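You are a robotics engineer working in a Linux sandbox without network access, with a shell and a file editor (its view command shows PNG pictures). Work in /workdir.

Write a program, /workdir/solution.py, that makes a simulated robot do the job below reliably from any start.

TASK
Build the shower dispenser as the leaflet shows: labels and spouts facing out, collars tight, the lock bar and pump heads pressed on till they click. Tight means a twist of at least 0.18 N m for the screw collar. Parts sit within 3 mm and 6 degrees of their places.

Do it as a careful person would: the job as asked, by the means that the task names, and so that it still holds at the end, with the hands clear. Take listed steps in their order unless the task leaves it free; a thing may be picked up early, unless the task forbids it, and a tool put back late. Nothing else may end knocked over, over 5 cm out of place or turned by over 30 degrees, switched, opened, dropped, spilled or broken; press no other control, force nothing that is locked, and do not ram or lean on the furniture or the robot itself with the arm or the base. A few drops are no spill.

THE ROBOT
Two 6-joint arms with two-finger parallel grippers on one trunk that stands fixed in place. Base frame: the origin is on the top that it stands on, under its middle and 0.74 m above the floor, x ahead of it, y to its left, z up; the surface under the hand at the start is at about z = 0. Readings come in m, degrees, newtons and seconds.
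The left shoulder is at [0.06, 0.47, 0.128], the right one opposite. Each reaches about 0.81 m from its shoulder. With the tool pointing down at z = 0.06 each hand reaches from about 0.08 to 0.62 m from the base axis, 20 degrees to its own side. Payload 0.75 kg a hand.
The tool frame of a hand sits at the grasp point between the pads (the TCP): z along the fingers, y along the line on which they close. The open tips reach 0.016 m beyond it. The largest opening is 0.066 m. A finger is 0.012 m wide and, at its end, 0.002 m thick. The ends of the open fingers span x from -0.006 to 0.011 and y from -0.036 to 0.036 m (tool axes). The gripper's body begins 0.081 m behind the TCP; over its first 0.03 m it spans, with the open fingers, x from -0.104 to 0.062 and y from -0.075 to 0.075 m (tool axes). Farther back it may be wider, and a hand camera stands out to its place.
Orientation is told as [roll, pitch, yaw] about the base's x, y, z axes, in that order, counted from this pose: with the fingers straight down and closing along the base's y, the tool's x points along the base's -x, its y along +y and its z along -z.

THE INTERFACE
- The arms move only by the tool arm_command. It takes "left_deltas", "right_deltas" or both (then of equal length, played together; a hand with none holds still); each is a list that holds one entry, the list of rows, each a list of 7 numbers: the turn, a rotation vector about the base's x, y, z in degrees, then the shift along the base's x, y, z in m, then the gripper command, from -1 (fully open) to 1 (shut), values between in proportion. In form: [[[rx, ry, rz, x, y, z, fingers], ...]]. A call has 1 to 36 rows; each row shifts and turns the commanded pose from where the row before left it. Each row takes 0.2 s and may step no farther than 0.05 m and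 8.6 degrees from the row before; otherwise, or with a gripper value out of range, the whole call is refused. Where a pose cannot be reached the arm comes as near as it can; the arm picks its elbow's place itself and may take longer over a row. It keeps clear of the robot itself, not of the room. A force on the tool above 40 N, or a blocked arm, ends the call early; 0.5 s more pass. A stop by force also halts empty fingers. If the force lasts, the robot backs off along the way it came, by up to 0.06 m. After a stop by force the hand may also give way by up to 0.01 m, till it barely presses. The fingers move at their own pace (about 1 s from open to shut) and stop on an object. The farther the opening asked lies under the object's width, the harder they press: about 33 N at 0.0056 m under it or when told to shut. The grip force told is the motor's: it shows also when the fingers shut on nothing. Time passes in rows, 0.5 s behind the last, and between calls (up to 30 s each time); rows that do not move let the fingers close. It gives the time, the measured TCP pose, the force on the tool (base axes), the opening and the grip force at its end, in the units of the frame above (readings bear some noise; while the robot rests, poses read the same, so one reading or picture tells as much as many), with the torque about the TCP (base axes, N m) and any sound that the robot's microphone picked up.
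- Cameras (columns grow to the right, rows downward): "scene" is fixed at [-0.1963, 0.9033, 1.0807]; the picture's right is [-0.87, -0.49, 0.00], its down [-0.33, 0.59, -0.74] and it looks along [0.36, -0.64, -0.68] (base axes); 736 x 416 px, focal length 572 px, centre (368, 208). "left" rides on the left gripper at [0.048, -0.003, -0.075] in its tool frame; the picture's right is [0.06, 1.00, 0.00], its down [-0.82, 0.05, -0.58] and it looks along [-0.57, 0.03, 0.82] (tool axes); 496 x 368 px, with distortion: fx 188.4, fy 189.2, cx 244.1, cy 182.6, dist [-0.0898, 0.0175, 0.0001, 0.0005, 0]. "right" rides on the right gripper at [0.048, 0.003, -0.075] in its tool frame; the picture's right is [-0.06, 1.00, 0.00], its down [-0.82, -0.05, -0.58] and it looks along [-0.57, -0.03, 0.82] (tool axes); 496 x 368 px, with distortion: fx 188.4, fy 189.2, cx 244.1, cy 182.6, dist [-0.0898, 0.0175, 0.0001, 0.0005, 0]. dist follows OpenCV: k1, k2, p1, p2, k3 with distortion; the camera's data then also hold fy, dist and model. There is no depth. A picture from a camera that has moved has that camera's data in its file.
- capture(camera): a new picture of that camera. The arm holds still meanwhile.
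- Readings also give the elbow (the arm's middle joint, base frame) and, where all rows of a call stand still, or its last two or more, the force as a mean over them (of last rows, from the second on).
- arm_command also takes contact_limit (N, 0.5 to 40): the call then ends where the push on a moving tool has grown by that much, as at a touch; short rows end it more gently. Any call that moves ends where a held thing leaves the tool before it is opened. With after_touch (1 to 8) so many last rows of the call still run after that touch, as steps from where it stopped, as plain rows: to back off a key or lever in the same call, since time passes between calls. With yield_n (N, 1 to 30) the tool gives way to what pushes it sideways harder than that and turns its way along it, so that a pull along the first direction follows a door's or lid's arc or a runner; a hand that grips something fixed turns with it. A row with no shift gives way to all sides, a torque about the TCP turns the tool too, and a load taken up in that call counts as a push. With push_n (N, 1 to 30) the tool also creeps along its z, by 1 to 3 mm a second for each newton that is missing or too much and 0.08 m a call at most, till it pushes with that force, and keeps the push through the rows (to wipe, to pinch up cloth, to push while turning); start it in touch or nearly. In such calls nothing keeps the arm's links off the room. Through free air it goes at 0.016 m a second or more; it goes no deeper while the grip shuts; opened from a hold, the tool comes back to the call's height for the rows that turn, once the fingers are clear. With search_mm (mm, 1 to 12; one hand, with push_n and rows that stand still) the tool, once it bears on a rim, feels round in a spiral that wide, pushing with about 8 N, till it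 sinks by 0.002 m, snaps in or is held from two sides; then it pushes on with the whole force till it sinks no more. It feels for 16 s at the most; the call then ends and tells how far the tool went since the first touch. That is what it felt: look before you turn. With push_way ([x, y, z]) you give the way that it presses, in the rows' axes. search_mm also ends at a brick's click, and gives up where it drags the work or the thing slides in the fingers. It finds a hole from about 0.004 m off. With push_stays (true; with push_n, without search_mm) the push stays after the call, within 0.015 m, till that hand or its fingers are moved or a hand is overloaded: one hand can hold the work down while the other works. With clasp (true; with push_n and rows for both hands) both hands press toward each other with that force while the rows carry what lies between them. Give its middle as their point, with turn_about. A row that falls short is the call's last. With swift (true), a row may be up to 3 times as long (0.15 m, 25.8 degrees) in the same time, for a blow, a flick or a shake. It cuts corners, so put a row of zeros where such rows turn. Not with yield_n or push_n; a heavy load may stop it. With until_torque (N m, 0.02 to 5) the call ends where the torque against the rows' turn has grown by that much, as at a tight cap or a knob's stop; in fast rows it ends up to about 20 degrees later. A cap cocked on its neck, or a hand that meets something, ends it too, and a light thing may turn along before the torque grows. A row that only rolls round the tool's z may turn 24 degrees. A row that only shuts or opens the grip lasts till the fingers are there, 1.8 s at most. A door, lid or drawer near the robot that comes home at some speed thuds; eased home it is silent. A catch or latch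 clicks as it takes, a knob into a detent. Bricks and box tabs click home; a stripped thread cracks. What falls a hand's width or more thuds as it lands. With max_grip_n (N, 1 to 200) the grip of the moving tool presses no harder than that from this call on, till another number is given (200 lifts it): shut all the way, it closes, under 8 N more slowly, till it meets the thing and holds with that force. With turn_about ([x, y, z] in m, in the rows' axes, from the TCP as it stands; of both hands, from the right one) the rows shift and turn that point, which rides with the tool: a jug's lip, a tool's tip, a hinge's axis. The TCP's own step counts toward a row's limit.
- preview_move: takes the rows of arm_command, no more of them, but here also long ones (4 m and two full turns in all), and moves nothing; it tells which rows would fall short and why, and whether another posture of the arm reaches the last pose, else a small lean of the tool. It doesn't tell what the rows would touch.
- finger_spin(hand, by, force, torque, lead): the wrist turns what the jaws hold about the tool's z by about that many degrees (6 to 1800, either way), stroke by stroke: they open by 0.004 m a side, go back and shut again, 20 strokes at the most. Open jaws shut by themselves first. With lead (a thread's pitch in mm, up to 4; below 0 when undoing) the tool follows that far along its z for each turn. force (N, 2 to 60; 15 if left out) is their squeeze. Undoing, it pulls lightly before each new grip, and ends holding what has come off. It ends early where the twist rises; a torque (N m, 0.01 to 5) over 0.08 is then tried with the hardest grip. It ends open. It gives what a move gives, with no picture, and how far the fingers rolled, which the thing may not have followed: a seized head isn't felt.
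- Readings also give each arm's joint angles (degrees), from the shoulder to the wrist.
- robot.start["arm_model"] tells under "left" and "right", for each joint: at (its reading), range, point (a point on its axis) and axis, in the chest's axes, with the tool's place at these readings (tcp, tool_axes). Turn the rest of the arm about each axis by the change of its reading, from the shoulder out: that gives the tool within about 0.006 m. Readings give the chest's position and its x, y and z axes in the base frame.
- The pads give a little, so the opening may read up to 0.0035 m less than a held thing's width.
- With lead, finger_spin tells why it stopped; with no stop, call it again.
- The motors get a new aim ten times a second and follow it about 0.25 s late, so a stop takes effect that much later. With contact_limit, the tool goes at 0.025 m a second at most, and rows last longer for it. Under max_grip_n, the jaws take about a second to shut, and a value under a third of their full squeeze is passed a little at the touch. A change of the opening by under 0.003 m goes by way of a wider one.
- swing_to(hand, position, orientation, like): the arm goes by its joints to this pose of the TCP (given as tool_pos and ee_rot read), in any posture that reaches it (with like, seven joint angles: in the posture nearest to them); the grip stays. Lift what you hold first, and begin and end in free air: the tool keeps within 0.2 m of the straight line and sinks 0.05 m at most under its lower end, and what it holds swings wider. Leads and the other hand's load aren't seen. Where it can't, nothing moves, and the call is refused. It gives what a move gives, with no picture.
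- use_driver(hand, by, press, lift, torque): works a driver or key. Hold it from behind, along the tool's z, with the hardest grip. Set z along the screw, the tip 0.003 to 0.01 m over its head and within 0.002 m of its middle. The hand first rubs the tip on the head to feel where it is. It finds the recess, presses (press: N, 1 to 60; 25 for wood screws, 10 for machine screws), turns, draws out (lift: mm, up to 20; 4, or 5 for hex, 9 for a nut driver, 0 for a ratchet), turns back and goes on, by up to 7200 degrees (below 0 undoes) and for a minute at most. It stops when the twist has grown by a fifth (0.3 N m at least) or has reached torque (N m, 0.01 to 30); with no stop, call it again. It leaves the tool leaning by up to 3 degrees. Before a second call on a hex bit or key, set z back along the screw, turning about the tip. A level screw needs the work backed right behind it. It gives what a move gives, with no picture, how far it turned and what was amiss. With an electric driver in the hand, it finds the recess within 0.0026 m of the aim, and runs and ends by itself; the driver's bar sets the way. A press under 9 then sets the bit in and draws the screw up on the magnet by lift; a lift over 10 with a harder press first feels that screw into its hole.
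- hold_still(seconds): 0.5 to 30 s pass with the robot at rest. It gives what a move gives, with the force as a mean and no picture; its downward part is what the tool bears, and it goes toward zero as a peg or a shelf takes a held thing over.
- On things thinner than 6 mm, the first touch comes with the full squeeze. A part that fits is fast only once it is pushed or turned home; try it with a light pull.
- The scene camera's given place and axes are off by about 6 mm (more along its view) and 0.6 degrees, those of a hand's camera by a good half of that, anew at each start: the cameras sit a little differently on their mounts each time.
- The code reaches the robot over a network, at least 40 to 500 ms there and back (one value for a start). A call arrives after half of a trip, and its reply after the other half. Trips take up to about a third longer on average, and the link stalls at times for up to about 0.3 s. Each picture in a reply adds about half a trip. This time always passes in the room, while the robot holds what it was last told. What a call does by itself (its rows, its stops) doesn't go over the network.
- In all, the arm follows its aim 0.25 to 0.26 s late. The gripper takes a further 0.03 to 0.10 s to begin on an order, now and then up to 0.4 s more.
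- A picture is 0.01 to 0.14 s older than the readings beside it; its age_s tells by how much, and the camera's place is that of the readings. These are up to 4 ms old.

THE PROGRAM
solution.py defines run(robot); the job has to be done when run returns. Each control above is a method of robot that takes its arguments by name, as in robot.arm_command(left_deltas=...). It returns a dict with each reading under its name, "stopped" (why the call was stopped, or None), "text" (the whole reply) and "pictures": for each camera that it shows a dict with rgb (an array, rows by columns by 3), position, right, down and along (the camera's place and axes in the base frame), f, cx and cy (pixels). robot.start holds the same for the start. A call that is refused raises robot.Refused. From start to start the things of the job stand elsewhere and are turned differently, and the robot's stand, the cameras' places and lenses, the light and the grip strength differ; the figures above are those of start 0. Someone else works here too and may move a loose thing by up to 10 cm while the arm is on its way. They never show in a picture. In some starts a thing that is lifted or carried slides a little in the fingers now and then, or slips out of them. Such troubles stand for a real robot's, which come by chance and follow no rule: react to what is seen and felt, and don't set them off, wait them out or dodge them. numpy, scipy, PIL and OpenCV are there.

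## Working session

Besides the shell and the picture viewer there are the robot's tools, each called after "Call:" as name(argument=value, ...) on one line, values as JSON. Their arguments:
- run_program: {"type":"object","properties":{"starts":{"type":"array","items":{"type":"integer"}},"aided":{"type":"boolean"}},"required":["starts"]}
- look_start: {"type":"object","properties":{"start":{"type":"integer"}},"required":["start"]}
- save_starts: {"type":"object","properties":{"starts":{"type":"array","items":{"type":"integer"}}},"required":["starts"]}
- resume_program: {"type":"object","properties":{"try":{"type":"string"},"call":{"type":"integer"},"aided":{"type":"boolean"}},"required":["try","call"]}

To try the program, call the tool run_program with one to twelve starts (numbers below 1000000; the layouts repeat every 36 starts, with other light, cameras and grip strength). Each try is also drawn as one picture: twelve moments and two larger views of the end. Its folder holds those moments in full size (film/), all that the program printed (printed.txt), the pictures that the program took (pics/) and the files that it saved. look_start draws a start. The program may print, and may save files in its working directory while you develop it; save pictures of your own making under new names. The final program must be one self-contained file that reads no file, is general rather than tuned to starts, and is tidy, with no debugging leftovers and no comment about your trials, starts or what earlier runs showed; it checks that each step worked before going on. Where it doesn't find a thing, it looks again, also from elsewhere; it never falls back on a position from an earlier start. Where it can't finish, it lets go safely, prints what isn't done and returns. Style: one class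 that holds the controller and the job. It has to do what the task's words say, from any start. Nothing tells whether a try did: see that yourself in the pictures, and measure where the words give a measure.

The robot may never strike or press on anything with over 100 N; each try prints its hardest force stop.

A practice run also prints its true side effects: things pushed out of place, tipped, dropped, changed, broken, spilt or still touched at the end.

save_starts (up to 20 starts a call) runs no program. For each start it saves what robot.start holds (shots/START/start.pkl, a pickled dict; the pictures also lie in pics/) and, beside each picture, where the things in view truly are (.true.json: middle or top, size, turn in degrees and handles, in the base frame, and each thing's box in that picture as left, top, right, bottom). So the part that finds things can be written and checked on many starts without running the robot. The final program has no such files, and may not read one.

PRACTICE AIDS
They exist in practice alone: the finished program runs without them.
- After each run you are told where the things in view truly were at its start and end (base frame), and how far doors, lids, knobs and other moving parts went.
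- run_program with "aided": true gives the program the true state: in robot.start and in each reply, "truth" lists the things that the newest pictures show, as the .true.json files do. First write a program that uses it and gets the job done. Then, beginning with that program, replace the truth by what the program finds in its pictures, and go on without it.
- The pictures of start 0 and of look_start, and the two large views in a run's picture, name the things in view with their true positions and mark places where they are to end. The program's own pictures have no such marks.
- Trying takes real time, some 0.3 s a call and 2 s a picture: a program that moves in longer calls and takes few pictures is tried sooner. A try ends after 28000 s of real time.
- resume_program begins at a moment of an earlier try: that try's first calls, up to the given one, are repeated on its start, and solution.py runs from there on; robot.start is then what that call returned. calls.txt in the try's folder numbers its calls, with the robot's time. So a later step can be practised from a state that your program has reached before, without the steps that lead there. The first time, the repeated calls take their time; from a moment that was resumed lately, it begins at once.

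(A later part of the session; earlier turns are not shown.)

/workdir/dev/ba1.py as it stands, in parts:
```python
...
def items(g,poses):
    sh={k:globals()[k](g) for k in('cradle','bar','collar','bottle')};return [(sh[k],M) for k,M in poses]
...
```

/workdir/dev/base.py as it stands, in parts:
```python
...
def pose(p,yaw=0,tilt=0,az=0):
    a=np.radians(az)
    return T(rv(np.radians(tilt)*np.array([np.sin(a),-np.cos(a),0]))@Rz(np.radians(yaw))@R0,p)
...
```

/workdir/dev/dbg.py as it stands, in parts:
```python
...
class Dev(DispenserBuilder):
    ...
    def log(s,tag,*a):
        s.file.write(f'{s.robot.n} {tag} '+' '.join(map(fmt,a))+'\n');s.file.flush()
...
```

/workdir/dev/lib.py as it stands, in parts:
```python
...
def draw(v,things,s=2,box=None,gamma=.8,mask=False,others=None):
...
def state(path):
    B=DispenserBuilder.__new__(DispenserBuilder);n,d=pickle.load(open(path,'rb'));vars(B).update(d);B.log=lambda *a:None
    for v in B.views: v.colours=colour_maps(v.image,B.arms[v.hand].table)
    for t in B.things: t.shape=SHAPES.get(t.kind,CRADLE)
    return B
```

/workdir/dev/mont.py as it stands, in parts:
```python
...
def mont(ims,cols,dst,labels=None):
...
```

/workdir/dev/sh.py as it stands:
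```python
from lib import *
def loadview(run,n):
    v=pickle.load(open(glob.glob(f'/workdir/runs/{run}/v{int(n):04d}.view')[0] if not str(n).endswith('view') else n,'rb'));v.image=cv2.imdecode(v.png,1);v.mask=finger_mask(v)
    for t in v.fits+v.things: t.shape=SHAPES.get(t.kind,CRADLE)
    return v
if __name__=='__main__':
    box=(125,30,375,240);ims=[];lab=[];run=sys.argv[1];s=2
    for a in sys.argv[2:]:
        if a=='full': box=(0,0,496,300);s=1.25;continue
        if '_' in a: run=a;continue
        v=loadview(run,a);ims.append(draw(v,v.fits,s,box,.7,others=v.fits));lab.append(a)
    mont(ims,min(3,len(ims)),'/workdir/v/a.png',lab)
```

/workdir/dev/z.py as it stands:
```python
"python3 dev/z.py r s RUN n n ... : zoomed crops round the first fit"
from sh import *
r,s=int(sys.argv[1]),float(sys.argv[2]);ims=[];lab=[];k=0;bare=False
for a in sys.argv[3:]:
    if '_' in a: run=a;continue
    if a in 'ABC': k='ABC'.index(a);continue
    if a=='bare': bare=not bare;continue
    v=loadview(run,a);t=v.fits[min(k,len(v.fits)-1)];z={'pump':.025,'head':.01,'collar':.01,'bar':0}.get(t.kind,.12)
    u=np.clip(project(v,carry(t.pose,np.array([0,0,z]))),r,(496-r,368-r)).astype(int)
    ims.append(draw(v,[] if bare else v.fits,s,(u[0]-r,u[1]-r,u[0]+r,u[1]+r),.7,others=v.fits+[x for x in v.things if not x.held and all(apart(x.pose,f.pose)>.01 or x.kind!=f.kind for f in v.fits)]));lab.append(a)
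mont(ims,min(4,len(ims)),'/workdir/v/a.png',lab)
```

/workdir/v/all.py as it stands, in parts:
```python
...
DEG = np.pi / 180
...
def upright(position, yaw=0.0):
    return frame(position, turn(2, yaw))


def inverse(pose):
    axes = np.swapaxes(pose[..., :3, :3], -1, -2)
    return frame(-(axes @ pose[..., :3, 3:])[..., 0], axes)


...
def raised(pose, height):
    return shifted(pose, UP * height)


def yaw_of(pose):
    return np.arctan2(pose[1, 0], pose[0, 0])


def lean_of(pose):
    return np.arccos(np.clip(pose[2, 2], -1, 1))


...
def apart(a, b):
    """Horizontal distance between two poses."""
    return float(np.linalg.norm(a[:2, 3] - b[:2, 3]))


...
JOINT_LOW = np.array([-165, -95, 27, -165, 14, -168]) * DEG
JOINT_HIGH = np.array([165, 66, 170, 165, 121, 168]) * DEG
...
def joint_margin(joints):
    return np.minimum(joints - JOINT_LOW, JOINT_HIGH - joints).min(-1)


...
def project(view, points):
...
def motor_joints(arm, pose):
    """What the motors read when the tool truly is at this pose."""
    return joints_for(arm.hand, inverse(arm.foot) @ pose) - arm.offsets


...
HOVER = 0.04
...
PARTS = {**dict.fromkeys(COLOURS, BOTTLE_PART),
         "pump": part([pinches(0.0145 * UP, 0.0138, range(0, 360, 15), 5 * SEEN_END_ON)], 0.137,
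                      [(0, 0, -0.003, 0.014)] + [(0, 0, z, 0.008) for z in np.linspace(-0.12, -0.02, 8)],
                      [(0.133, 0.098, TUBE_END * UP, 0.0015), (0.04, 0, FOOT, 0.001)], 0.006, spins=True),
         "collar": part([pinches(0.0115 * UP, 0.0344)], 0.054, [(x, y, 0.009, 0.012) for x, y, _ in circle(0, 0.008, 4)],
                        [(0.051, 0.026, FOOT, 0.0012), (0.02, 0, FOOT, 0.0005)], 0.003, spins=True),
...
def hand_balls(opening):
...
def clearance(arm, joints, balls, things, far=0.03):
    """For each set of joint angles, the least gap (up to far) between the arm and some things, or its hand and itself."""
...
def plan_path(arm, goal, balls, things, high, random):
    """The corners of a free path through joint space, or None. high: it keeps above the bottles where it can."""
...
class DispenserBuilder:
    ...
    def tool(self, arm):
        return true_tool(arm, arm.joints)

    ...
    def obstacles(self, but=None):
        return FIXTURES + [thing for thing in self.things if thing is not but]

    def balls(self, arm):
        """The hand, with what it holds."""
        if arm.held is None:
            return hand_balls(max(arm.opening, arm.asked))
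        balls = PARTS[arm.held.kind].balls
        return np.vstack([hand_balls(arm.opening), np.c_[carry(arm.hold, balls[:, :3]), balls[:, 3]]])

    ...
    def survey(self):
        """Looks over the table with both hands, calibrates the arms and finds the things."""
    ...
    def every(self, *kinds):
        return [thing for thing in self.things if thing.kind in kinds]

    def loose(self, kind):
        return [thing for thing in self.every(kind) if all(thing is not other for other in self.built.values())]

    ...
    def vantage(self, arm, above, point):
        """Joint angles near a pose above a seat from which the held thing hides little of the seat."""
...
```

View /workdir/v/a.png

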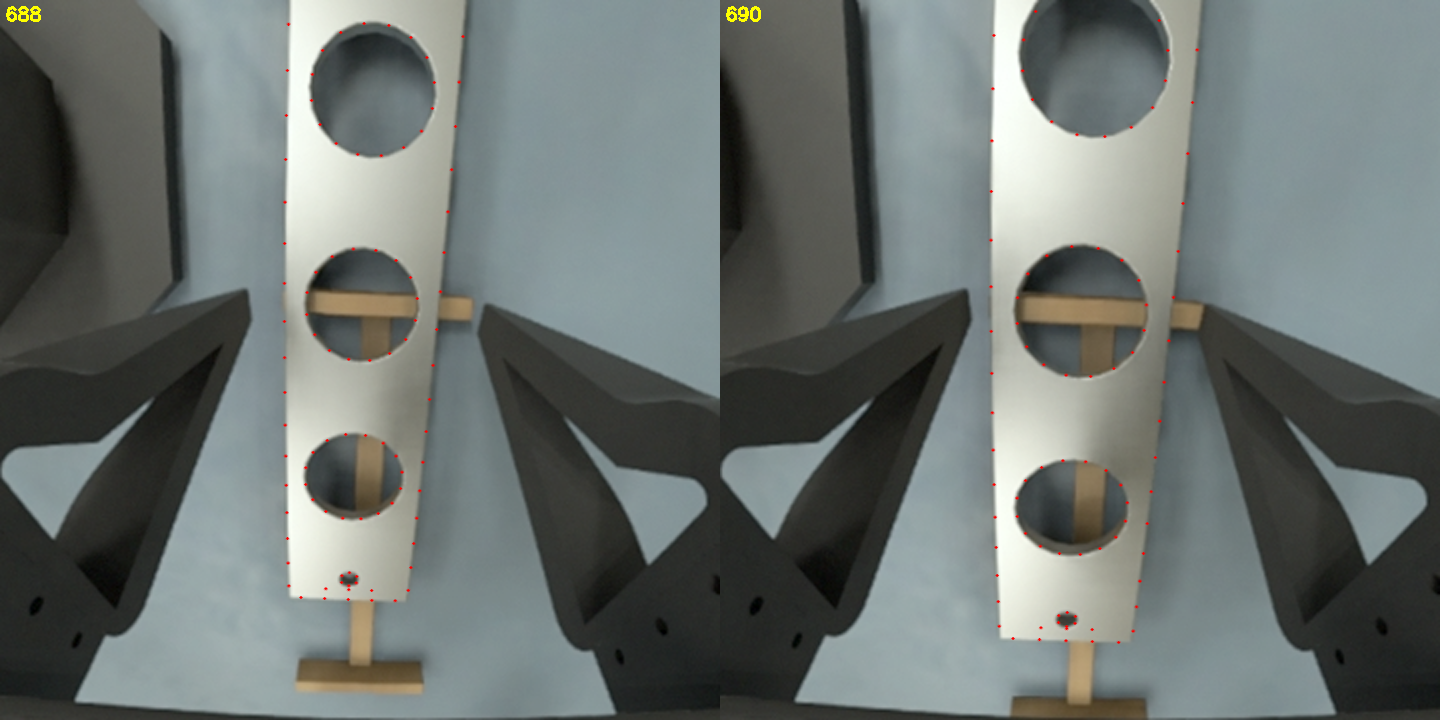

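```bash
cd /workdir && cat > dev/lg.py <<'E'
"log lines between calls: python3 dev/lg.py 028_start12 from to [width]"
import sys
a,b=int(sys.argv[2]),int(sys.argv[3]);w=int(sys.argv[4]) if len(sys.argv)>4 else 150
for l in open(f'/workdir/runs/{sys.argv[1]}/log.txt'):
    x=l.split()
    if x and x[0].isdigit() and a<=int(x[0])<=b: print(' '.join(x)[:w])
E
grep -n "MOVE\|SETBACK" runs/028_start12/log.txt | cut -d: -f2- | cut -c1-110; python3 dev/lg.py 028_start12 1385 1450
```

```text
60 MOVE orange left 0.3 l10 y360 z134.5 l10 y360 z134.5  t 107
117 MOVE white left 0.2 l10 y330 z134.5 l10 y330 z134.5  t 214
161 MOVE green left 0.2 l10 y345 z134.5 l10 y345 z134.5  t 284
192 MOVE pump right 5.9 l30 y45 z14.5 l30 y60 z14.5 RELAY [309.4  34.1 148.7] t 326
238 MOVE pump left 0.9 l20 y285 z14.5 l20 y315 z14.5  t 394
286 MOVE pump right 4.4 l40 y45 z14.5 l40 y60 z14.5  t 464
337 MOVE pump right 2.0 l30 y30 z14.5 l30 y60 z14.5  t 538
383 MOVE collar left 0.9 l20 y290 z11.5 l20 y310 z11.5  t 603
639 MOVE collar right 2.2 l30 y10 z11.5 l30 y70 z11.5  t 1001
797 MOVE collar right 0.9 l20 y50 z11.5 l20 y60 z11.5  t 1266
1249 MOVE bar left 4.2 l-0 y270 z8.5 l-0 y270 z8.5 RELAY [246.8 418.3  13.6] t 1928
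1274 MOVE bar left 1.1 l-0 y270 z-2.0 l-0 y270 z-2.0  t 1969
1303 MOVE head left 0.1 l-0 y192 z13.0 l-0 y192 z13.0  t 2010
1336 MOVE head right 3.1 l-0 y260 z14.0 l-0 y260 z14.0 RELAY [209.4 -49.    0. ] t 2066
1359 MOVE head left 0.0 l-0 y348 z13.0 l-0 y348 z13.0  t 2116
1396 MOVE head right 1.7 l20 y24 z13.0 l20 y24 z13.0  t 2178
1391 lower (0.6 19.7) (1.3 4.2) [ 2.3 -4.7 13. ]
1391 feel head True 0 (1.3 3.2) [-0.8 1. 3.2]
1392 # arm_command {'heard': 'snap'}
1392 press 10 [-0. -0. -3.8] [ 2.8 -3. 12.5]
1396 sight/confirm head m0.85/65 [0.1 0. 0.7] [-1.1 -0.1 -0. ] T [0.287, 0.1, 0.186] y-91 t2 z0.174 175.6
1396 MOVE head right 1.7 l20 y24 z13.0 l20 y24 z13.0 t 2178
1400 sight/reach_for head m0.76/65 [ 0. 0. -1.9] [0.4 0.2 0.2] T [0.429, -0.363, 0.011] y-92 t0 z0.0 1.3
1402 sight/reach_for head m0.84/67 [0. 0.1 0.2] [-0.1 -0. 0.1] T [0.429, -0.363, 0.011] y-92 t0 z0.0 1.4
1405 lower (2.4 11.6) (0.7 -3.3) [-0.4 0.3 1.2]
1409 shut 24.2 33.1
1411 held head m0.93/43 [-0.2 0.4 0.5] [ 0. -0.2 -0.5] T [0.43, -0.363, 0.041] y-91 t0 z0.03 30.7
1414 held head m0.70/43 [-0.6 1.3 0.1] [0.9 0.6 0.3] T [0.291, 0.034, 0.226] y-80 t0 z0.215
1414 sight/approach pump m0.74/61 [ 0.3 -0. -0. ] [-0.1 -2.1 0.2] T [0.3, 0.032, 0.106] y-62 t0 z0.024 149.2
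1416 held head m0.64/43 [ 0. -0.1 -0.1] [ 0.2 -0. -0. ] T [0.292, 0.031, 0.223] y-81 t1 z0.212
1425 lower (0.2 20.2) (1.0 14.2) [ 3.1 10.2 6.4]
1436 lower (0.8 15.4) (0.7 9.5) [0. 0.3 3.8]
1436 feel head True 11 (1.0 13.2) [-0.2 -0.8 8.5]
1437 press 10 [-0.3 0.9 -4.4] [ 0.2 6. 13.5]
1438 # arm_command {'heard': 'snap'}
1438 press 15 [-0.2 -0.4 -4.1] [ 0.6 5.2 17.1]
1442 sight/confirm head m0.66/67 [ 0.5 -0.1 -2.9] [ 0.6 -2.3 0.6] T [0.289, 0.03, 0.186] y-81 t2 z0.174 176.5
1444 saved end t 2257 cpu 132 MB 373
1445 END orange dispenser bottle [0.3, 0.168, 0.079] -93.0 0 [0.008, 0.149]
1445 END dip tube pump [0.3, 0.168, 0.106] -62.0 0 [0.024, 0.189]
1445 END white dispenser bottle [0.3, 0.1, 0.079] -93.0 0 [0.008, 0.149]
1445 END dip tube pump [0.3, 0.1, 0.106] -78.0 0 [0.024, 0.189]
1445 END green dispenser bottle [0.301, 0.032, 0.079] -91.0 0 [0.008, 0.149]
1445 END dip tube pump [0.301, 0.032, 0.106] -60.0 0 [0.024, 0.189]
1445 END screw collar [0.3, 0.1, 0.146] 13.0 0 [0.137, 0.155]
1445 END pump head [0.287, 0.168, 0.186] -90.0 1 [0.175, 0.197]
1445 END screw collar [0.3, 0.168, 0.146] 97.0 0 [0.137, 0.155]
1445 END pump head [0.289, 0.03, 0.186] -81.0 2 [0.174, 0.197]
1445 END screw collar [0.301, 0.032, 0.146] 99.0 0 [0.137, 0.155]
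1445 END pump head [0.287, 0.1, 0.186] -91.0 2 [0.174, 0.197]
1445 END lock bar [0.3, 0.1, 0.137] -90.0 0 [0.134, 0.14]
```

```bash
cd /workdir/dev && python3 z.py 55 4 028_start12 1400 1402 1411 1414 1416 1442 1396 bare 1442; python3 - <<'E'
from sh import *
for n in (1400,1402,1411,1414,1416,1442):
    v=loadview('028_start12',n);print(n,[(f.kind,round(yaw_of(f.pose)/DEG,1),round(lean_of(f.pose)/DEG,1)) for f in v.fits],round(yaw_of(v.tool)/DEG,1))
E
python3 lg.py 028_start12 383 470 120 | head -70
```

```text
1400 [('head', np.float64(-2.9), np.float64(0.0))] -157.1
1402 [('head', np.float64(-2.7), np.float64(0.1))] -158.7
1411 [('head', np.float64(-1.9), np.float64(1.0))] -158.5
1414 [('head', np.float64(0.8), np.float64(1.9)), ('pump', np.float64(29.0), np.float64(0.4))] -155.8
1416 [('head', np.float64(0.1), np.float64(0.5))] -156.4
1442 [('head', np.float64(-2.7), np.float64(0.5))] -157.1
383 sight/confirm pump m0.82/59 [-0.2 -0.3 -1.1] [-0.4 2.5 0.3] T [0.301, 0.034, 0.107] y-62 t0 z0.024 148.9
383 MOVE collar left 0.9 l20 y290 z11.5 l20 y310 z11.5 t 603
388 sight/reach_for collar m0.92/65 [0.1 0. 0. ] [-0.3 -0. 0.1] T [0.252, -0.112, 0.009] y106 t0 z0.0 0.2
390 sight/reach_for collar m0.94/65 [0.1 0. 0. ] [0.3 0.1 0.1] T [0.252, -0.112, 0.009] y106 t0 z0.0 0.3
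393 lower (1.6 10.0) (0.4 -2.8) [-1.2 5.4 6.3]
397 shut 33.0 33.4
399 held collar m0.98/46 [0.1 0.1 0. ] [-0.1 0.4 0.2] T [0.251, -0.115, 0.036] y106 t1 z0.026 26.8
403 held collar m0.98/45 [0.1 0.1 0. ] [ 0. 0. -0.2] T [0.311, 0.155, 0.207] y113 t1 z0.197 198.2
403 sight/approach pump m0.82/60 [ 0.1 -0.2 1. ] [0. 0. 0.4] T [0.302, 0.167, 0.107] y-60 t0 z0.024 149.5
405 held collar m0.97/45 [ 0. -0. -0.] [ 0. -0. -0.1] T [0.303, 0.165, 0.203] y113 t1 z0.193 194.0
410 lower (0.4 25.0) (1.3 0.6) [ 0.2 -0.5 3.1]
411 held collar m1.00/45 [-0. -0. 0.] [ 0. -0. 0.] T [0.302, 0.165, 0.179] y112 t1 z0.17 170.3
419 lower (0.4 20.2) (4.2 6.8) [ 0.1 0.7 14.5]
424 lower (0.4 8.5) (1.9 6.9) [-5.1 5.4 8.8]
430 lower (1.4 10.5) (1.3 10.0) [-0.7 0.7 9.4]
436 lower (1.0 9.9) (2.1 10.2) [ 0.7 -0.6 9.9]
443 lower (0.7 9.8) (1.7 10.0) [-4.5 3.8 11.1]
449 lower (1.4 9.9) (3.8 10.6) [-0.1 -0.2 13.5]
455 lower (0.9 10.2) (1.7 10.2) [ 0.7 0.5 11. ]
461 lower (0.6 10.0) (1.2 10.0) [-0.6 0.7 9.1]
467 lower (0.6 9.8) (4.2 10.0) [ 1. -0.3 10.4]
```

View /workdir/v/a.png

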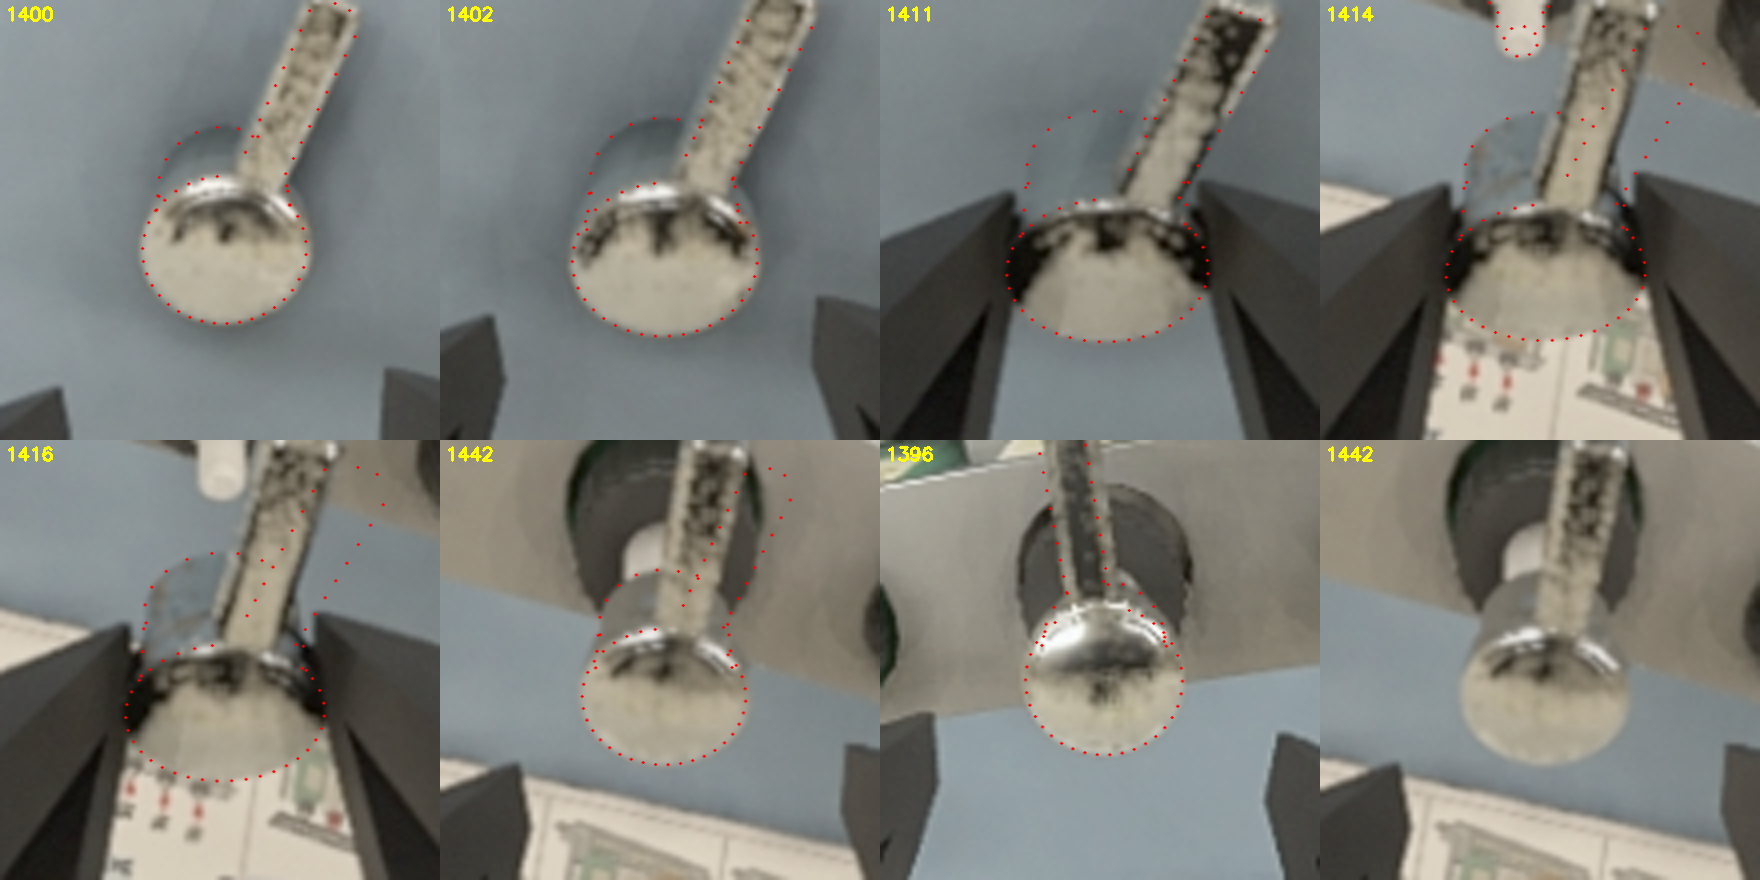

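```bash
cd /workdir/dev && python3 lg.py 028_start12 470 600 130 | grep -v " roll \|shut\|grip_collar" | head -40; echo ...;  python3 lg.py 028_start12 797 1200 130 | grep -v " roll \|shut\|grip_collar" | head -90
```

```text
474 lower (1.2 10.3) (1.2 10.2) [-4.3 4.6 13.9]
480 lower (0.9 9.6) (4.3 10.3) [ 1.1 0.2 10.4]
486 lower (0.9 9.7) (3.3 9.9) [-0.9 0.6 8. ]
493 lower (0.9 10.1) (1.2 10.3) [-4.1 5.3 9.7]
499 lower (0.9 9.9) (1.8 10.4) [-0.2 1.1 10.3]
505 lower (0.3 9.5) (3.7 10.7) [ 0.8 -1.1 11.2]
511 lower (1.1 9.8) (1.4 10.0) [-2.4 3. 7.8]
511 feel collar False 92 (4.2 5.8) [-5.3 -1.5 9. ]
515 held collar m0.96/45 [0.2 0.2 0. ] [-0. 0. -0.] T [0.309, 0.158, 0.211] y113 t0 z0.201
515 sight/approach pump m0.79/60 [-0.2 -0.3 1.4] [-0.5 1.4 0.3] T [0.301, 0.168, 0.107] y-58 t0 z0.024 149.4
517 held collar m0.96/45 [ 0.1 -0. -0. ] [0. 0.1 0.1] T [0.301, 0.167, 0.208] y113 t0 z0.199 199.2
524 lower (1.0 25.9) (0.6 -1.2) [ 0.4 -1.3 1.7]
525 held collar m0.96/45 [0. 0.1 0. ] [ 0. -0. -0.1] T [0.301, 0.167, 0.177] y114 t0 z0.168 168.4
533 lower (0.5 20.2) (2.1 6.1) [-0.1 -0.8 13.2]
538 lower (0.2 10.3) (1.9 9.1) [-1. 2.1 13. ]
541 lower (0.3 10.9) (2.1 10.8) [-3.2 3.6 7.4]
548 lower (1.5 10.8) (1.8 10.8) [ 3.5 -2. 13. ]
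555 lower (0.8 8.8) (1.8 9.1) [-1. -0.3 14.5]
562 lower (1.0 10.8) (2.3 10.7) [-0.1 0.4 15.9]
569 lower (0.8 10.8) (1.7 10.7) [-1.5 2.6 15.8]
576 lower (0.8 10.5) (1.6 10.5) [ 1.2 -2.8 15.9]
585 lower (0.0 9.0) (0.3 0.1) [-0.2 -0.8 2.3]
585 feel collar True 52 (2.1 5.1) [ 0.2 -0.1 -0.9]
589 sight/confirm collar m0.92/58 [ 0.2 -0.1 0. ] [-1.6 1.4 -0.7] T [0.3, 0.168, 0.152] y114 t0 z0.143 143.5
591 sight/reach_for collar m0.83/51 [-0.1 0.5 -0.2] [-0.4 0.4 -0.6] T [0.3, 0.168, 0.152] y114 t0 z0.143 142.9
593 sight/reach_for collar m0.83/51 [-0.6 0.8 -0.3] [-0. -0.1 0.2] T [0.3, 0.168, 0.152] y114 t0 z0.143 143.1
596 lower (0.8 9.6) (0.2 -0.2) [ 1. -0.6 2.2]
...
797 sight/confirm collar m0.90/47 [-0.6 0.5 -2.6] [ 0.5 0. -0.3] T [0.3, 0.1, 0.146] y12 t0 z0.137 136.8
797 MOVE collar right 0.9 l20 y50 z11.5 l20 y60 z11.5 t 1266
802 sight/reach_for collar m0.94/64 [-0. 0. -0.] [ 0.8 0.5 -0.1] T [0.122, -0.236, 0.009] y108 t0 z0.0 0.4
804 sight/reach_for collar m0.98/64 [-0. 0. 0.] [-0.2 0. 0.1] T [0.122, -0.236, 0.009] y108 t0 z0.0 0.5
807 lower (5.8 10.9) (1.3 -1.8) [-0.4 1.3 3.2]
812 held collar m0.89/45 [-0.1 0. 0.1] [-0.8 -1.1 -0.1] T [0.126, -0.234, 0.039] y108 t0 z0.03 30.1
815 held collar m0.85/45 [-0.2 0. 0. ] [-0.2 -0.3 0.3] T [0.31, 0.047, 0.207] y118 t0 z0.198 198.4
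815 sight/approach pump m0.74/59 [-0.1 -0.4 0.6] [-0.2 -0. 0.4] T [0.301, 0.034, 0.107] y-62 t0 z0.024 149.4
817 held collar m0.90/45 [-0.1 0. 0. ] [-0.1 -0.1 0.1] T [0.307, 0.038, 0.204] y118 t1 z0.195 195.4
824 lower (1.1 25.1) (0.7 -1.0) [ 5.4 11.9 2.5]
825 held collar m0.88/47 [ 0.1 -0.1 0.1] [-0. -0. -0.] T [0.301, 0.035, 0.177] y119 t0 z0.168 168.3
833 lower (0.4 20.1) (0.7 9.2) [2.7 6.5 9.9]
839 lower (1.6 11.2) (1.5 11.0) [4.8 8.9 8.2]
845 lower (1.6 11.0) (1.0 11.0) [3.9 8.1 8.9]
852 lower (1.2 11.3) (0.6 11.4) [3.3 9.6 6.4]
859 lower (1.4 11.6) (1.8 11.2) [3.5 6.2 9.3]
866 lower (1.8 11.4) (1.9 11.1) [4.2 7. 7.7]
873 lower (0.9 11.1) (1.5 11.2) [3.3 7.8 8.1]
880 lower (2.0 11.8) (3.0 11.3) [4. 7. 9.1]
889 lower (2.2 11.5) (1.0 6.2) [2.7 7.2 7.7]
896 lower (1.9 11.4) (0.9 10.9) [-0.1 -2.1 14.6]
903 lower (0.5 10.8) (0.7 10.8) [-0.6 -0.5 10.5]
910 lower (0.4 11.1) (1.2 10.7) [ 3.9 7.2 13. ]
917 lower (1.6 10.7) (1.4 10.6) [ 4. 8. 13.]
923 lower (1.7 11.0) (1.0 10.6) [ 2.6 3.8 17.3]
930 lower (0.2 10.8) (1.1 10.4) [ 2.6 6.2 13.8]
937 lower (0.8 10.6) (1.4 10.7) [ 2.8 7. 15.1]
944 lower (1.6 10.5) (1.2 10.5) [ 3.5 5.7 15.2]
951 lower (0.5 10.6) (2.0 10.7) [ 0.8 3.5 16.9]
958 lower (0.9 10.7) (0.9 10.7) [3.9 6.8 9.2]
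965 lower (0.8 10.8) (1.1 10.8) [ 4.3 7.1 12.5]
972 lower (0.7 10.7) (1.6 10.5) [ 2.7 5.2 15.5]
979 lower (0.4 10.5) (1.2 10.4) [2. 7.1 9.9]
985 lower (0.6 10.6) (1.6 10.5) [ 2.7 6.8 13.6]
992 lower (3.0 10.5) (2.3 10.5) [ 4.4 6. 12.4]
992 feel collar False 159 (0.7 8.2) [ 0.5 -0.6 9.5]
996 held collar m0.87/45 [-2.9 1.7 -0. ] [-0.3 -0.5 0.6] T [0.307, 0.043, 0.209] y118 t3 z0.198
996 sight/approach pump m0.75/58 [ 0.1 -0.2 -1.5] [-1.1 -1.6 0.5] T [0.3, 0.032, 0.107] y-57 t0 z0.024 149.4
998 held collar m0.92/44 [-0.2 0.1 -0. ] [ 0. -0. 0.] T [0.302, 0.033, 0.206] y118 t0 z0.197 197.5
1004 lower (1.0 27.9) (0.5 -1.7) [3.4 8.8 1.9]
1005 held collar m0.85/44 [-0.3 0.3 -0.1] [-0.1 -0.1 0.1] T [0.301, 0.034, 0.176] y118 t0 z0.167 168.2
1011 lower (0.3 20.5) (1.3 9.8) [1.4 3.9 8.1]
1018 lower (2.1 9.4) (2.2 7.1) [2.1 4. 9.9]
1026 lower (2.0 10.3) (1.4 5.9) [ 2.4 4.4 12.2]
1033 lower (0.4 11.1) (0.8 11.0) [-4. -6.6 6.7]
1040 lower (0.7 11.0) (0.8 10.9) [1.6 7.2 5.7]
1047 lower (1.7 10.9) (1.8 11.1) [ 3. 4.6 12.7]
1054 lower (1.1 10.9) (0.6 10.9) [-0.5 -1.9 11.3]
1061 lower (0.9 10.7) (1.3 10.8) [ 2.5 5.3 14. ]
1068 lower (0.8 10.9) (0.6 10.9) [ 0.1 -3.9 9.2]
1072 lower (0.3 11.4) (1.3 9.6) [-0.7 -2.9 8. ]
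1079 lower (1.7 11.4) (1.1 11.2) [-0.7 -1.2 7.6]
1085 lower (0.3 11.2) (1.1 11.2) [4.1 8.8 5.6]
1092 lower (0.9 10.3) (1.9 9.4) [1.3 1.2 9. ]
1099 lower (1.0 11.2) (1.1 11.1) [-0.9 -2.2 8.3]
1105 lower (1.3 10.7) (2.2 11.0) [ 0.6 5.1 13. ]
1112 lower (0.5 10.9) (2.3 10.7) [ 1.7 5.7 10.5]
1118 lower (0.5 11.3) (1.5 11.0) [ 2. 4.5 10.5]
1118 feel collar False 107 (1.3 8.8) [-3.3 -1.3 10. ]
1122 held collar m0.85/43 [-3.6 2.3 -0.2] [-0.5 -0.8 0.5] T [0.306, 0.04, 0.208] y118 t3 z0.197 199.8
1122 sight/approach pump m0.69/56 [-0.2 0.1 -0.5] [0.8 0. 0.5] T [0.302, 0.034, 0.107] y-55 t0 z0.024 149.4
1124 held collar m0.95/47 [ 1. -0.5 -0. ] [ 0.4 0.6 -0.4] T [0.304, 0.035, 0.205] y118 t1 z0.195 196.6
1129 lower (1.2 27.1) (0.4 -3.1) [2.1 5.2 2.6]
1130 held collar m0.87/44 [-0. 0. -0.] [-0.1 -0.1 0.1] T [0.303, 0.035, 0.175] y118 t0 z0.166 166.6
1135 lower (0.5 23.0) (1.0 7.0) [-0.2 2.7 6.9]
1142 lower (0.9 11.3) (1.9 11.2) [ 2.2 4.2 11.7]
1148 lower (1.0 11.2) (2.6 11.6) [ 0.6 2.7 10.3]
1155 lower (0.4 11.3) (2.8 11.3) [ 2. 5.1 13.8]
1162 lower (1.2 11.2) (1.9 11.4) [ 2.3 3.7 15.1]
1169 lower (1.5 11.2) (1.5 11.2) [ 1. 4.1 14.1]
1176 lower (1.5 11.2) (1.6 11.2) [ 0.9 2.1 12.5]
1183 lower (0.8 11.1) (1.4 11.4) [1.2 1.1 9.8]
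1192 lower (0.5 11.6) (1.8 0.5) [0.6 1.2 8.3]
1192 feel collar True 57 (1.0 6.0) [ 0.2 -0.5 -0.5]
1196 sight/confirm collar m0.92/59 [ 0. 0.3 -0. ] [-0.3 -1.1 -0.6] T [0.301, 0.033, 0.152] y118 t0 z0.143 143.3
```

```bash
cd /workdir/dev && grep -h " feel " ../runs/02[678]_start*/log.txt | awk '{k=$3; if(k=="orange"||k=="white"||k=="green")k="bottle"; n[k]++; if($5>0)h[k]++; if($4=="False")f[k]++; c[k]+=$5} END{for(k in n) print k,n[k],"hopped",h[k]+0,"failed",f[k]+0,"calls",c[k]}'; python3 lg.py 028_start10 618 690 140; echo; python3 lg.py 028_start18 643 700 140
```

```text
pump 48 hopped 0 failed 0 calls 0
head 34 hopped 4 failed 0 calls 131
bottle 48 hopped 1 failed 1 calls 111
bar 18 hopped 1 failed 0 calls 19
collar 51 hopped 25 failed 7 calls 1244
620 sight/confirm bar m0.90/60 [-0.1 -0.1 0.1] [ 0.3 -0.3 -0. ] T [0.3, 0.0, 0.137] y-90 t0 z0.134 133.5
620 MOVE head right 3.0 l-0 y204 z13.0 l-0 y204 z13.0 RELAY [184.3 35. 0. ] t 1300
626 sight/reach_for head m0.81/62 [-0. 0. -0.6] [-0.2 0.3 0.6] T [0.425, -0.041, 0.011] y75 t0 z0.0 0.8
628 sight/reach_for head m0.82/62 [0. 0. 0.4] [-0.5 -0.2 0.6] T [0.425, -0.041, 0.011] y75 t0 z0.0 1.4
631 lower (3.0 13.6) (0.5 0.1) [1.4 2.2 2.7]
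632 shut 24.5 33.4
634 held head m0.74/45 [-0. -0.2 0.3] [-0.1 0. -0.1] T [0.428, -0.04, 0.042] y75 t0 z0.031 32.7
634 SETBACK the right arm finds no free way 1338.6
637 held head m0.77/47 [ 0.1 1.2 -0.8] [ 1.7 -0.2 -5.1] T [0.487, -0.094, 0.05] y73 t1 z0.039 35.7
641 lower (1.3 11.7) (0.5 -0.0) [1. 1.5 2.4]
645 sight/confirm head m0.77/62 [ 0. 0. -0.5] [-1.2 -0.5 0.6] T [0.45, -0.096, 0.011] y74 t0 z0.0 0.6
645 MOVE head right 3.1 l-0 y204 z13.0 l-0 y204 z13.0 RELAY [160.7 58.8 0. ] t 1380
647 sight/reach_for head m0.82/62 [0. 0. 0.7] [-0.2 -0.3 0.5] T [0.45, -0.096, 0.011] y74 t0 z0.0 1.1
649 sight/reach_for head m0.77/64 [ 0. 0. -0.] [-0.1 0.1 0.3] T [0.45, -0.096, 0.011] y74 t0 z0.0 1.4
651 lower (0.2 8.9) (1.1 -0.4) [-0.3 0.9 1.6]
653 shut 24.5 33.3
655 held head m0.60/45 [-0. -0. 0.9] [-0.2 0. -0.2] T [0.451, -0.096, 0.04] y74 t0 z0.03 30.7
655 SETBACK the right arm finds no free way 1401.4
660 held head m0.97/46 [0.2 0.3 0.8] [ 0. 0. -0.1] T [0.249, -0.264, 0.053] y-132 t0 z0.042 43.7
666 lower (0.8 15.8) (1.2 4.1) [-4. -2.8 25. ]
670 sight/confirm head m0.89/62 [0. 0. 0.1] [1. 0.5 0.1] T [0.282, -0.274, 0.011] y-133 t0 z0.0 0.1
670 MOVE head right 5.0 l-20 y142 z13.0 l-20 y142 z13.0 RELAY [140.4 -53.5 0. ] t 1452
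674 sight/reach_for head m0.92/52 [ 0. -0. -1.3] [-0.4 -0.2 0.2] T [0.379, -0.128, 0.011] y180 t0 z0.0 0.1
676 sight/reach_for head m0.82/50 [-0. -0. -0.1] [0. 0.2 0.1] T [0.379, -0.128, 0.011] y180 t0 z0.0 0.2
679 lower (0.5 8.4) (0.2 -2.6) [ 0.2 -1.4 0.4]
683 shut 24.2 33.1
685 held head m0.72/22 [-0.1 -0.2 -0.9] [0.5 0.1 0.4] T [0.38, -0.128, 0.04] y173 t0 z0.029 29.3
685 SETBACK the right arm finds no free way 1486.4
688 held head m0.77/22 [-0.1 0. -0.7] [ 0.1 -0.2 -0.1] T [0.426, -0.034, 0.05] y100 t0 z0.039 39.9

645 sight/confirm bar m0.91/60 [-0.2 0.1 -0. ] [ 0.2 0.1 -0.4] T [0.3, 0.0, 0.137] y90 t0 z0.134 133.1
645 MOVE head right 3.0 l-0 y38 z13.0 l-0 y38 z13.0 RELAY [140.7 -10.9 0. ] t 1171
650 sight/reach_for head m0.68/61 [ 0. -0. 0.8] [ 0.2 -0.7 0.2] T [0.477, -0.173, 0.011] y-75 t0 z0.0 0.1
652 sight/reach_for head m0.68/61 [ 0. -0. 0.1] [-0.4 0. 0.4] T [0.477, -0.173, 0.011] y-75 t0 z0.0 0.6
655 lower (3.4 14.3) (1.6 -0.4) [-2.4 -1.1 1.1]
658 shut 23.7 33.5
660 held head m0.68/45 [ 0.1 -0.1 -0.3] [-0. 0.1 0.5] T [0.479, -0.172, 0.041] y-75 t0 z0.031 31.5
660 SETBACK the right arm finds no free way 1202.2
664 held head m0.79/44 [ 0. -0. -0.7] [ 0.1 -0. -0.2] T [0.489, -0.092, 0.05] y-173 t0 z0.04 40.4
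668 lower (1.2 8.3) (0.7 3.8) [-1.9 -1.9 10.4]
672 sight/confirm head m0.62/61 [-0. -0. 1.8] [0.6 0.6 0.5] T [0.464, -0.067, 0.011] y-173 t0 z0.0 0.5
672 MOVE head left 2.8 l30 y12 z13.0 l30 y12 z13.0 t 1244
678 sight/reach_for head m0.75/67 [ 0. 0. -2.9] [-0.4 0.4 -0. ] T [0.464, -0.067, 0.011] y-173 t0 z0.0 0.5
680 sight/reach_for head m0.68/67 [0.1 0. 0.2] [ 0.6 -0.9 -0.6] T [0.464, -0.067, 0.011] y-173 t0 z0.0 -0.1
683 lower (5.3 21.9) (3.0 -2.9) [-9.1 9.6 2.8]
687 shut 22.6 33.1
689 held head m0.74/38 [0.6 0.3 0.2] [-0.2 -0.4 -0.2] T [0.466, -0.067, 0.046] y-174 t3 z0.034 34.8
692 held head m0.83/39 [ 0.2 0.4 -0.4] [-0.1 -0.2 -0.2] T [0.287, 0.067, 0.228] y-90 t3 z0.216
692 sight/approach pump m0.80/46 [0.1 0.1 0. ] [ 1. -1.3 0.1] T [0.3, 0.068, 0.106] y-73 t0 z0.024 148.5
694 held head m0.82/39 [ 0.1 0.1 -0.1] [-0.1 -0.1 0. ] T [0.282, 0.065, 0.227] y-90 t3 z0.215
```

```bash
cd /workdir/dev && cat sh.py | cut -c1-200; cat lay.py | cut -c1-200; grep -n "def joints_for" -A42 ../src/a_geo.py
```

```text
from lib import *
def loadview(run,n):
    v=pickle.load(open(glob.glob(f'/workdir/runs/{run}/v{int(n):04d}.view')[0] if not str(n).endswith('view') else n,'rb'));v.image=cv2.imdecode(v.png,1);v.mask=finger_mask(v)
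    for t in v.fits+v.things: t.shape=SHAPES.get(t.kind,CRADLE)
    return v
if __name__=='__main__':
    box=(125,30,375,240);ims=[];lab=[];run=sys.argv[1];s=2
    for a in sys.argv[2:]:
        if a=='full': box=(0,0,496,300);s=1.25;continue
        if '_' in a: run=a;continue
        v=loadview(run,a);ims.append(draw(v,v.fits,s,box,.7,others=v.fits));lab.append(a)
    mont(ims,min(3,len(ims)),'/workdir/v/a.png',lab)
"layouts from the saved truths"
from lib import *
KN={'orange':'orange','white':'white','green':'green','dip tube':'pump','collar':'collar','head':'head','lock bar':'bar','leaflet':'leaflet'}
def layout(s):
    T={}
    for f in glob.glob(f'/workdir/shots/{s}/**/*.true.json',recursive=True):
        d=json.load(open(f));d=d if isinstance(d,list) else d.get('things',d)
        for x in d: T[x['name'],tuple(x['centre'])]=x
    out=[]
    for x in T.values():
        k=[v for a,v in KN.items() if a in x['name']][0];P=upright((*x['centre'][:2],0),(x['yaw']+90)*DEG)
        if k=='head': P=P@frame((.0123,0,0))
        if k=='bar': P=raised(P,x['centre'][2]-.003)
        if k=='pump': P=raised(P,RACK_TOP)
        out.append(Record(kind=k,shape=SHAPES[k],pose=P,seat=None))
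    y=np.mean([t.pose[:2,3] for t in out if t.kind=='pump'],0);y=((y+(-.095,.29))/.05).round()*.05
    return out,y
def mk(k,P): return Record(kind=k,shape=SHAPES.get(k,CRADLE),pose=P,seat=None)
def unit_at(y,level=4):
    C=upright((*y,0));o=[mk('cradle',C),mk('rack',C@frame((.095,-.29,0)))]
    for b,d in BAYS.items():
        o+=[mk(k,C@frame((0,d,z))) for k,z in ((b,.007),('pump',.148),('collar',.137),('head',.175))[:level]]
    if level>3: o.append(mk('bar',C@frame(POST_TOP*UP)))
    return o
ARMS={h:Record(hand=h,offsets=np.zeros(6),foot=np.eye(4)) for h in SIDE}
137:def joints_for(hand, pose):
138-    """Joint angles for tool poses; poses beyond reach give a stretched, out-of-range elbow."""
139-    reach = pose[..., :3, 3] - HAND * pose[..., :3, 2] - SHOULDER[hand]
140-    heading = np.arctan2(reach[..., 1], reach[..., 0])
141-    span = np.linalg.norm(reach, axis=-1)
142-    at_shoulder = np.arccos(np.clip((UPPER_ARM ** 2 + span ** 2 - FOREARM ** 2) / (2 * UPPER_ARM * span), -1, 1))
143-    at_elbow = np.arccos(np.clip((UPPER_ARM ** 2 + FOREARM ** 2 - span ** 2) / (2 * UPPER_ARM * FOREARM), -1, 1))
144-    shoulder = np.arccos(reach[..., 2] / span) - at_shoulder - UPPER_BEND
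145-    elbow = np.pi - at_elbow + UPPER_BEND
146-    forearm = turn(2, heading) @ turn(1, shoulder + elbow - 90 * DEG)
147-    wrist = np.swapaxes(forearm, -1, -2) @ pose[..., :3, :3] @ WRIST_TO_TOOL.T
148-    twist = np.arctan2(wrist[..., 1, 0], -wrist[..., 2, 0])
149-    bend = np.arccos(np.clip(wrist[..., 0, 0], -1, 1))
150-    roll = np.arctan2(wrist[..., 0, 1], wrist[..., 0, 2])
151-    return np.stack([heading, shoulder, elbow, twist, bend, roll], -1)
152-
153-
154-def joint_margin(joints):
155-    return np.minimum(joints - JOINT_LOW, JOINT_HIGH - joints).min(-1)
156-
157-
158-def joint_slack(hand, joints):
159-    """By how much the joints' aim must lead them before they move down, and before they move up."""
160-    elbow, wrist, tool = arm_chain(hand, joints)
161-    load = 0.6 * wrist + 0.4 * tool[..., :3, 3]
162-    high = np.broadcast_to([0.17, -0.05, -0.05, 0.17, 0.27, 0.15], np.shape(joints))
163-    low = -np.array(high)
164-    low[..., 1] = -3.7 * np.linalg.norm((load - SHOULDER[hand])[..., :2], axis=-1)
165-    low[..., 2] = -0.25 - 2.7 * np.linalg.norm((load - elbow)[..., :2], axis=-1)
166-    return low * DEG, high * DEG
167-
168-
169-def spaced(hand, corners, shift, angle):
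170-    """Joint angles along straight lines between corners, in steps that move the tool no more than this."""
171-    dense = np.vstack([np.linspace(a, b, 24, endpoint=False) for a, b in zip(corners, corners[1:])] + [corners[-1]])
172-    poses = tool_pose(hand, dense)
173-    turns = np.linalg.norm(rotvec(poses[1:, :3, :3] @ np.swapaxes(poses[:-1, :3, :3], 1, 2)), axis=1)
174-    shifts = np.linalg.norm(np.diff(poses[:, :3, 3], axis=0), axis=1)
175-    length = np.r_[0, np.cumsum(np.maximum(shifts / shift, turns / angle) + 1e-9)]
176-    marks = np.linspace(0, length[-1], int(np.ceil(length[-1])) + 1)
177-    return np.stack([np.interp(marks, length, column) for column in dense.T], -1)
```

```bash
cd /workdir/dev && cat > u.py <<'E'
from sh import *
def at(run,n):
    B=state(f'/workdir/runs/{run}/survey.state');v=loadview(run,n);arm=B.arms[v.hand]
    B.things=v.things;arm.joints=v.joints;arm.opening=v.opening;arm.hold=v.hold
    arm.held=next((t for t in v.things if t.held),None)
    for t in B.things: t.seat=next((o for o in B.things if o.kind==t.seat and apart(o.pose,t.pose)<.13),None) if t.seat else None
    B.cradle=B.every('cradle')[0]
    return B,arm,v
E
cat > t.py <<'E'
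from u import *
for run,n,p in (('028_start10',634,(.1843,.035,0)),('028_start18',660,(.1407,-.0109,0))):
    B,arm,v=at(run,n);things=B.obstacles(arm.held);balls=B.balls(arm)
    print(run,arm.joints/DEG,clearance(arm,arm.joints[None],balls,things))
    for yaw in range(0,360,30):
        g=upright(p,yaw*DEG);j=motor_joints(arm,raised(g@inverse(arm.hold),HOVER+.004))
        if joint_margin(j)<3*DEG: continue
        j=B.vantage(arm,raised(g@inverse(arm.hold),HOVER+.004),g[:3,3])
        t0=time.time();path=plan_path(arm,j,balls,things,False,B.random)
        print(yaw,(j/DEG).round(),clearance(arm,j[None],balls,things)*1e3,None if path is None else len(path),round(time.time()-t0,1))
E
python3 t.py
```

```text
028_start10 [49.8  47.87 47.96  2.68 83.6  44.05] [0.02]
0 [  78.   32.   75.    3.   71. -123.] [6.69] None 33.2
30 [  77.   29.   80.    3.   69. -154.] [30.] None 44.9
90 [ 73.  30.  78.   4.  71. 141.] [5.97] None 25.3
120 [ 75.  36.  67.   4.  76. 114.] [1.67] None 17.9
150 [75. 37. 66.  3. 76. 84.] [-1.2] None 17.5
180 [76. 37. 65.  3. 77. 54.] [-2.09] None 16.2
210 [75. 45. 50.  2. 84. 23.] [7.93] None 17.5
240 [77. 46. 50.  2. 84. -5.] [14.] None 19.8
270 [ 79.  43.  54.   2.  81. -33.] [30.] None 25.6
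300 [ 80.  39.  62.   2.  77. -61.] [30.] None 24.8
330 [ 80.  35.  69.   2.  73. -91.] [4.83] None 32.7
028_start18 [ 33.78  39.78  63.32   3.15  78.04 -20.74] [0.03]
0 [76. 31. 76.  3. 74. 37.] [15.25] None 22.5
30 [78. 33. 73.  3. 75.  9.] [30.] None 27.8
60 [ 80.  33.  73.   3.  75. -18.] [21.14] None 26.9
90 [ 82.  31.  77.   3.  74. -46.] [16.32] 3 7.1
120 [ 79.  26.  85.   3.  70. -79.] [-13.11] 3 7.6
150 [  79.   26.   85.    3.   70. -109.] [-16.33] None 24.5
180 [  82.   21.   93.    3.   67. -136.] [16.73] None 23.2
240 [ 77.  20.  95.   3.  66. 159.] [30.] None 17.7
270 [ 75.  22.  92.   3.  67. 127.] [30.] None 19.5
300 [74. 25. 87.  4. 69. 96.] [8.19] None 23.2
330 [75. 28. 81.  4. 71. 66.] [3.15] None 20.3
```

```bash
cd /workdir/dev && cat > t.py <<'E'
from u import *
B=state('/workdir/runs/028_start23/end.state');B.restless=0
for t in B.things: print(t.kind,t.pose[:3,3]*1e3)
c=B.loose('collar')[0]
print({h:(a.offsets/DEG,a.foot[:3,3]*1e3) for h,a in B.arms.items()})
G=PARTS['collar'].grasps
for hand,arm in B.arms.items():
    tools=c.pose@G.tool;j=motor_joints(arm,tools);m=joint_margin(j)
    things=B.obstacles(c)+[Record(shape=c.shape,pose=c.pose)]
    ok=m>0
    if not ok.any(): continue
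    gap=clearance(arm,j[ok],hand_balls(G.opening[0]),things)
    for k in np.argsort(-gap)[:8]:
        i=np.flatnonzero(ok)[k]
        per=[round(clearance(arm,j[i][None],hand_balls(G.opening[0]),[t])[0]*1e3,1) for t in things]
        print(hand,round(np.arcsin(-G.tool[i][2,0])/DEG),round(yaw_of(tools[i])/DEG),(j[i]/DEG).round(),round(m[i]/DEG),gap[k]*1e3,np.argmin(per))
print(JOINT_LOW/DEG,JOINT_HIGH/DEG)
ims=[]
import glob
for f in sorted(glob.glob('/workdir/runs/028_start23/v*.view')):
    v=loadview('',f);u=project(v,c.pose[:3,3])
    if 60<u[0]<440 and 40<u[1]<260 and np.linalg.norm(v.pose[:3,3]-c.pose[:3,3])<.4: ims.append(draw(v,[],1.3))
print(len(ims))
if ims: mont(ims[:4],2,'/workdir/v/a.png',list('abcd'))
E
python3 t.py; ls ../runs/028_start23/film | head -20
```

```text
cradle [ 247.61 -148.59    0.  ]
leaflet [ 572.72 -117.05   -0.11]
rack [ 342.67 -439.02   -0.4 ]
pump [ 248.89 -215.09  148.06]
pump [ 248.05 -146.21  149.28]
pump [248.82 -79.79 149.26]
orange [247.55 -80.61   7.97]
green [ 249.02 -216.22    7.18]
white [ 248.28 -148.43    7.92]
bar [158.68 246.65   8.07]
rest [188.89 167.74  -0.39]
collar [ 248.05 -149.    136.57]
collar [247.55 -80.85 136.72]
collar [ 164.93 -388.65   -0.44]
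head [ 329.55 -250.77   -0.21]
head [ 364.05 -594.35    0.02]
head [ 277.62 -438.17   -0.43]
{'left': (array([-0.96, -0.01,  0.2 ,  2.85,  0.07,  3.36]), array([-0.5 ,  0.59, -0.26])), 'right': (array([-0.71, -0.19,  0.24,  1.91,  0.78,  4.15]), array([0.32, 0.1 , 2.24]))}
right -10 -140 [ 39. -18. 154.  -3.  53.  -5.] 16 0.972057543255793 6
right -20 -150 [ 36.  -9. 148.  -0.  60.   0.] 22 0.8445856829275566 6
right -30 -150 [ 35.  -0. 143.   0.  66.  -1.] 27 0.07831498303864648 6
right -10 -150 [ 37. -18. 154.  -1.  53.   2.] 16 -2.7406598145248777 6
right -20 -160 [ 33.  -9. 149.   2.  59.   5.] 21 -3.9041600141347663 6
right 30 60 [ 48.  -2. 145.  -9.  67. 168.] 0 -5.407684619651243 6
right -10 -130 [ 42. -18. 154.  -4.  53. -12.] 16 -5.751071155519354 7
right 20 60 [ 46. -11. 150.  -8.  60. 165.] 3 -6.790093535355873 6
[-165.  -95.   27. -165.   14. -168.] [165.  66. 170. 165. 121. 168.]
7
00_0s.png
01_42s.png
02_75s.png
03_149s.png
04_213s.png
05_266s.png
06_372s.png
07_462s.png
08_634s.png
09_890s.png
10_998s.png
11_1051s.png
```

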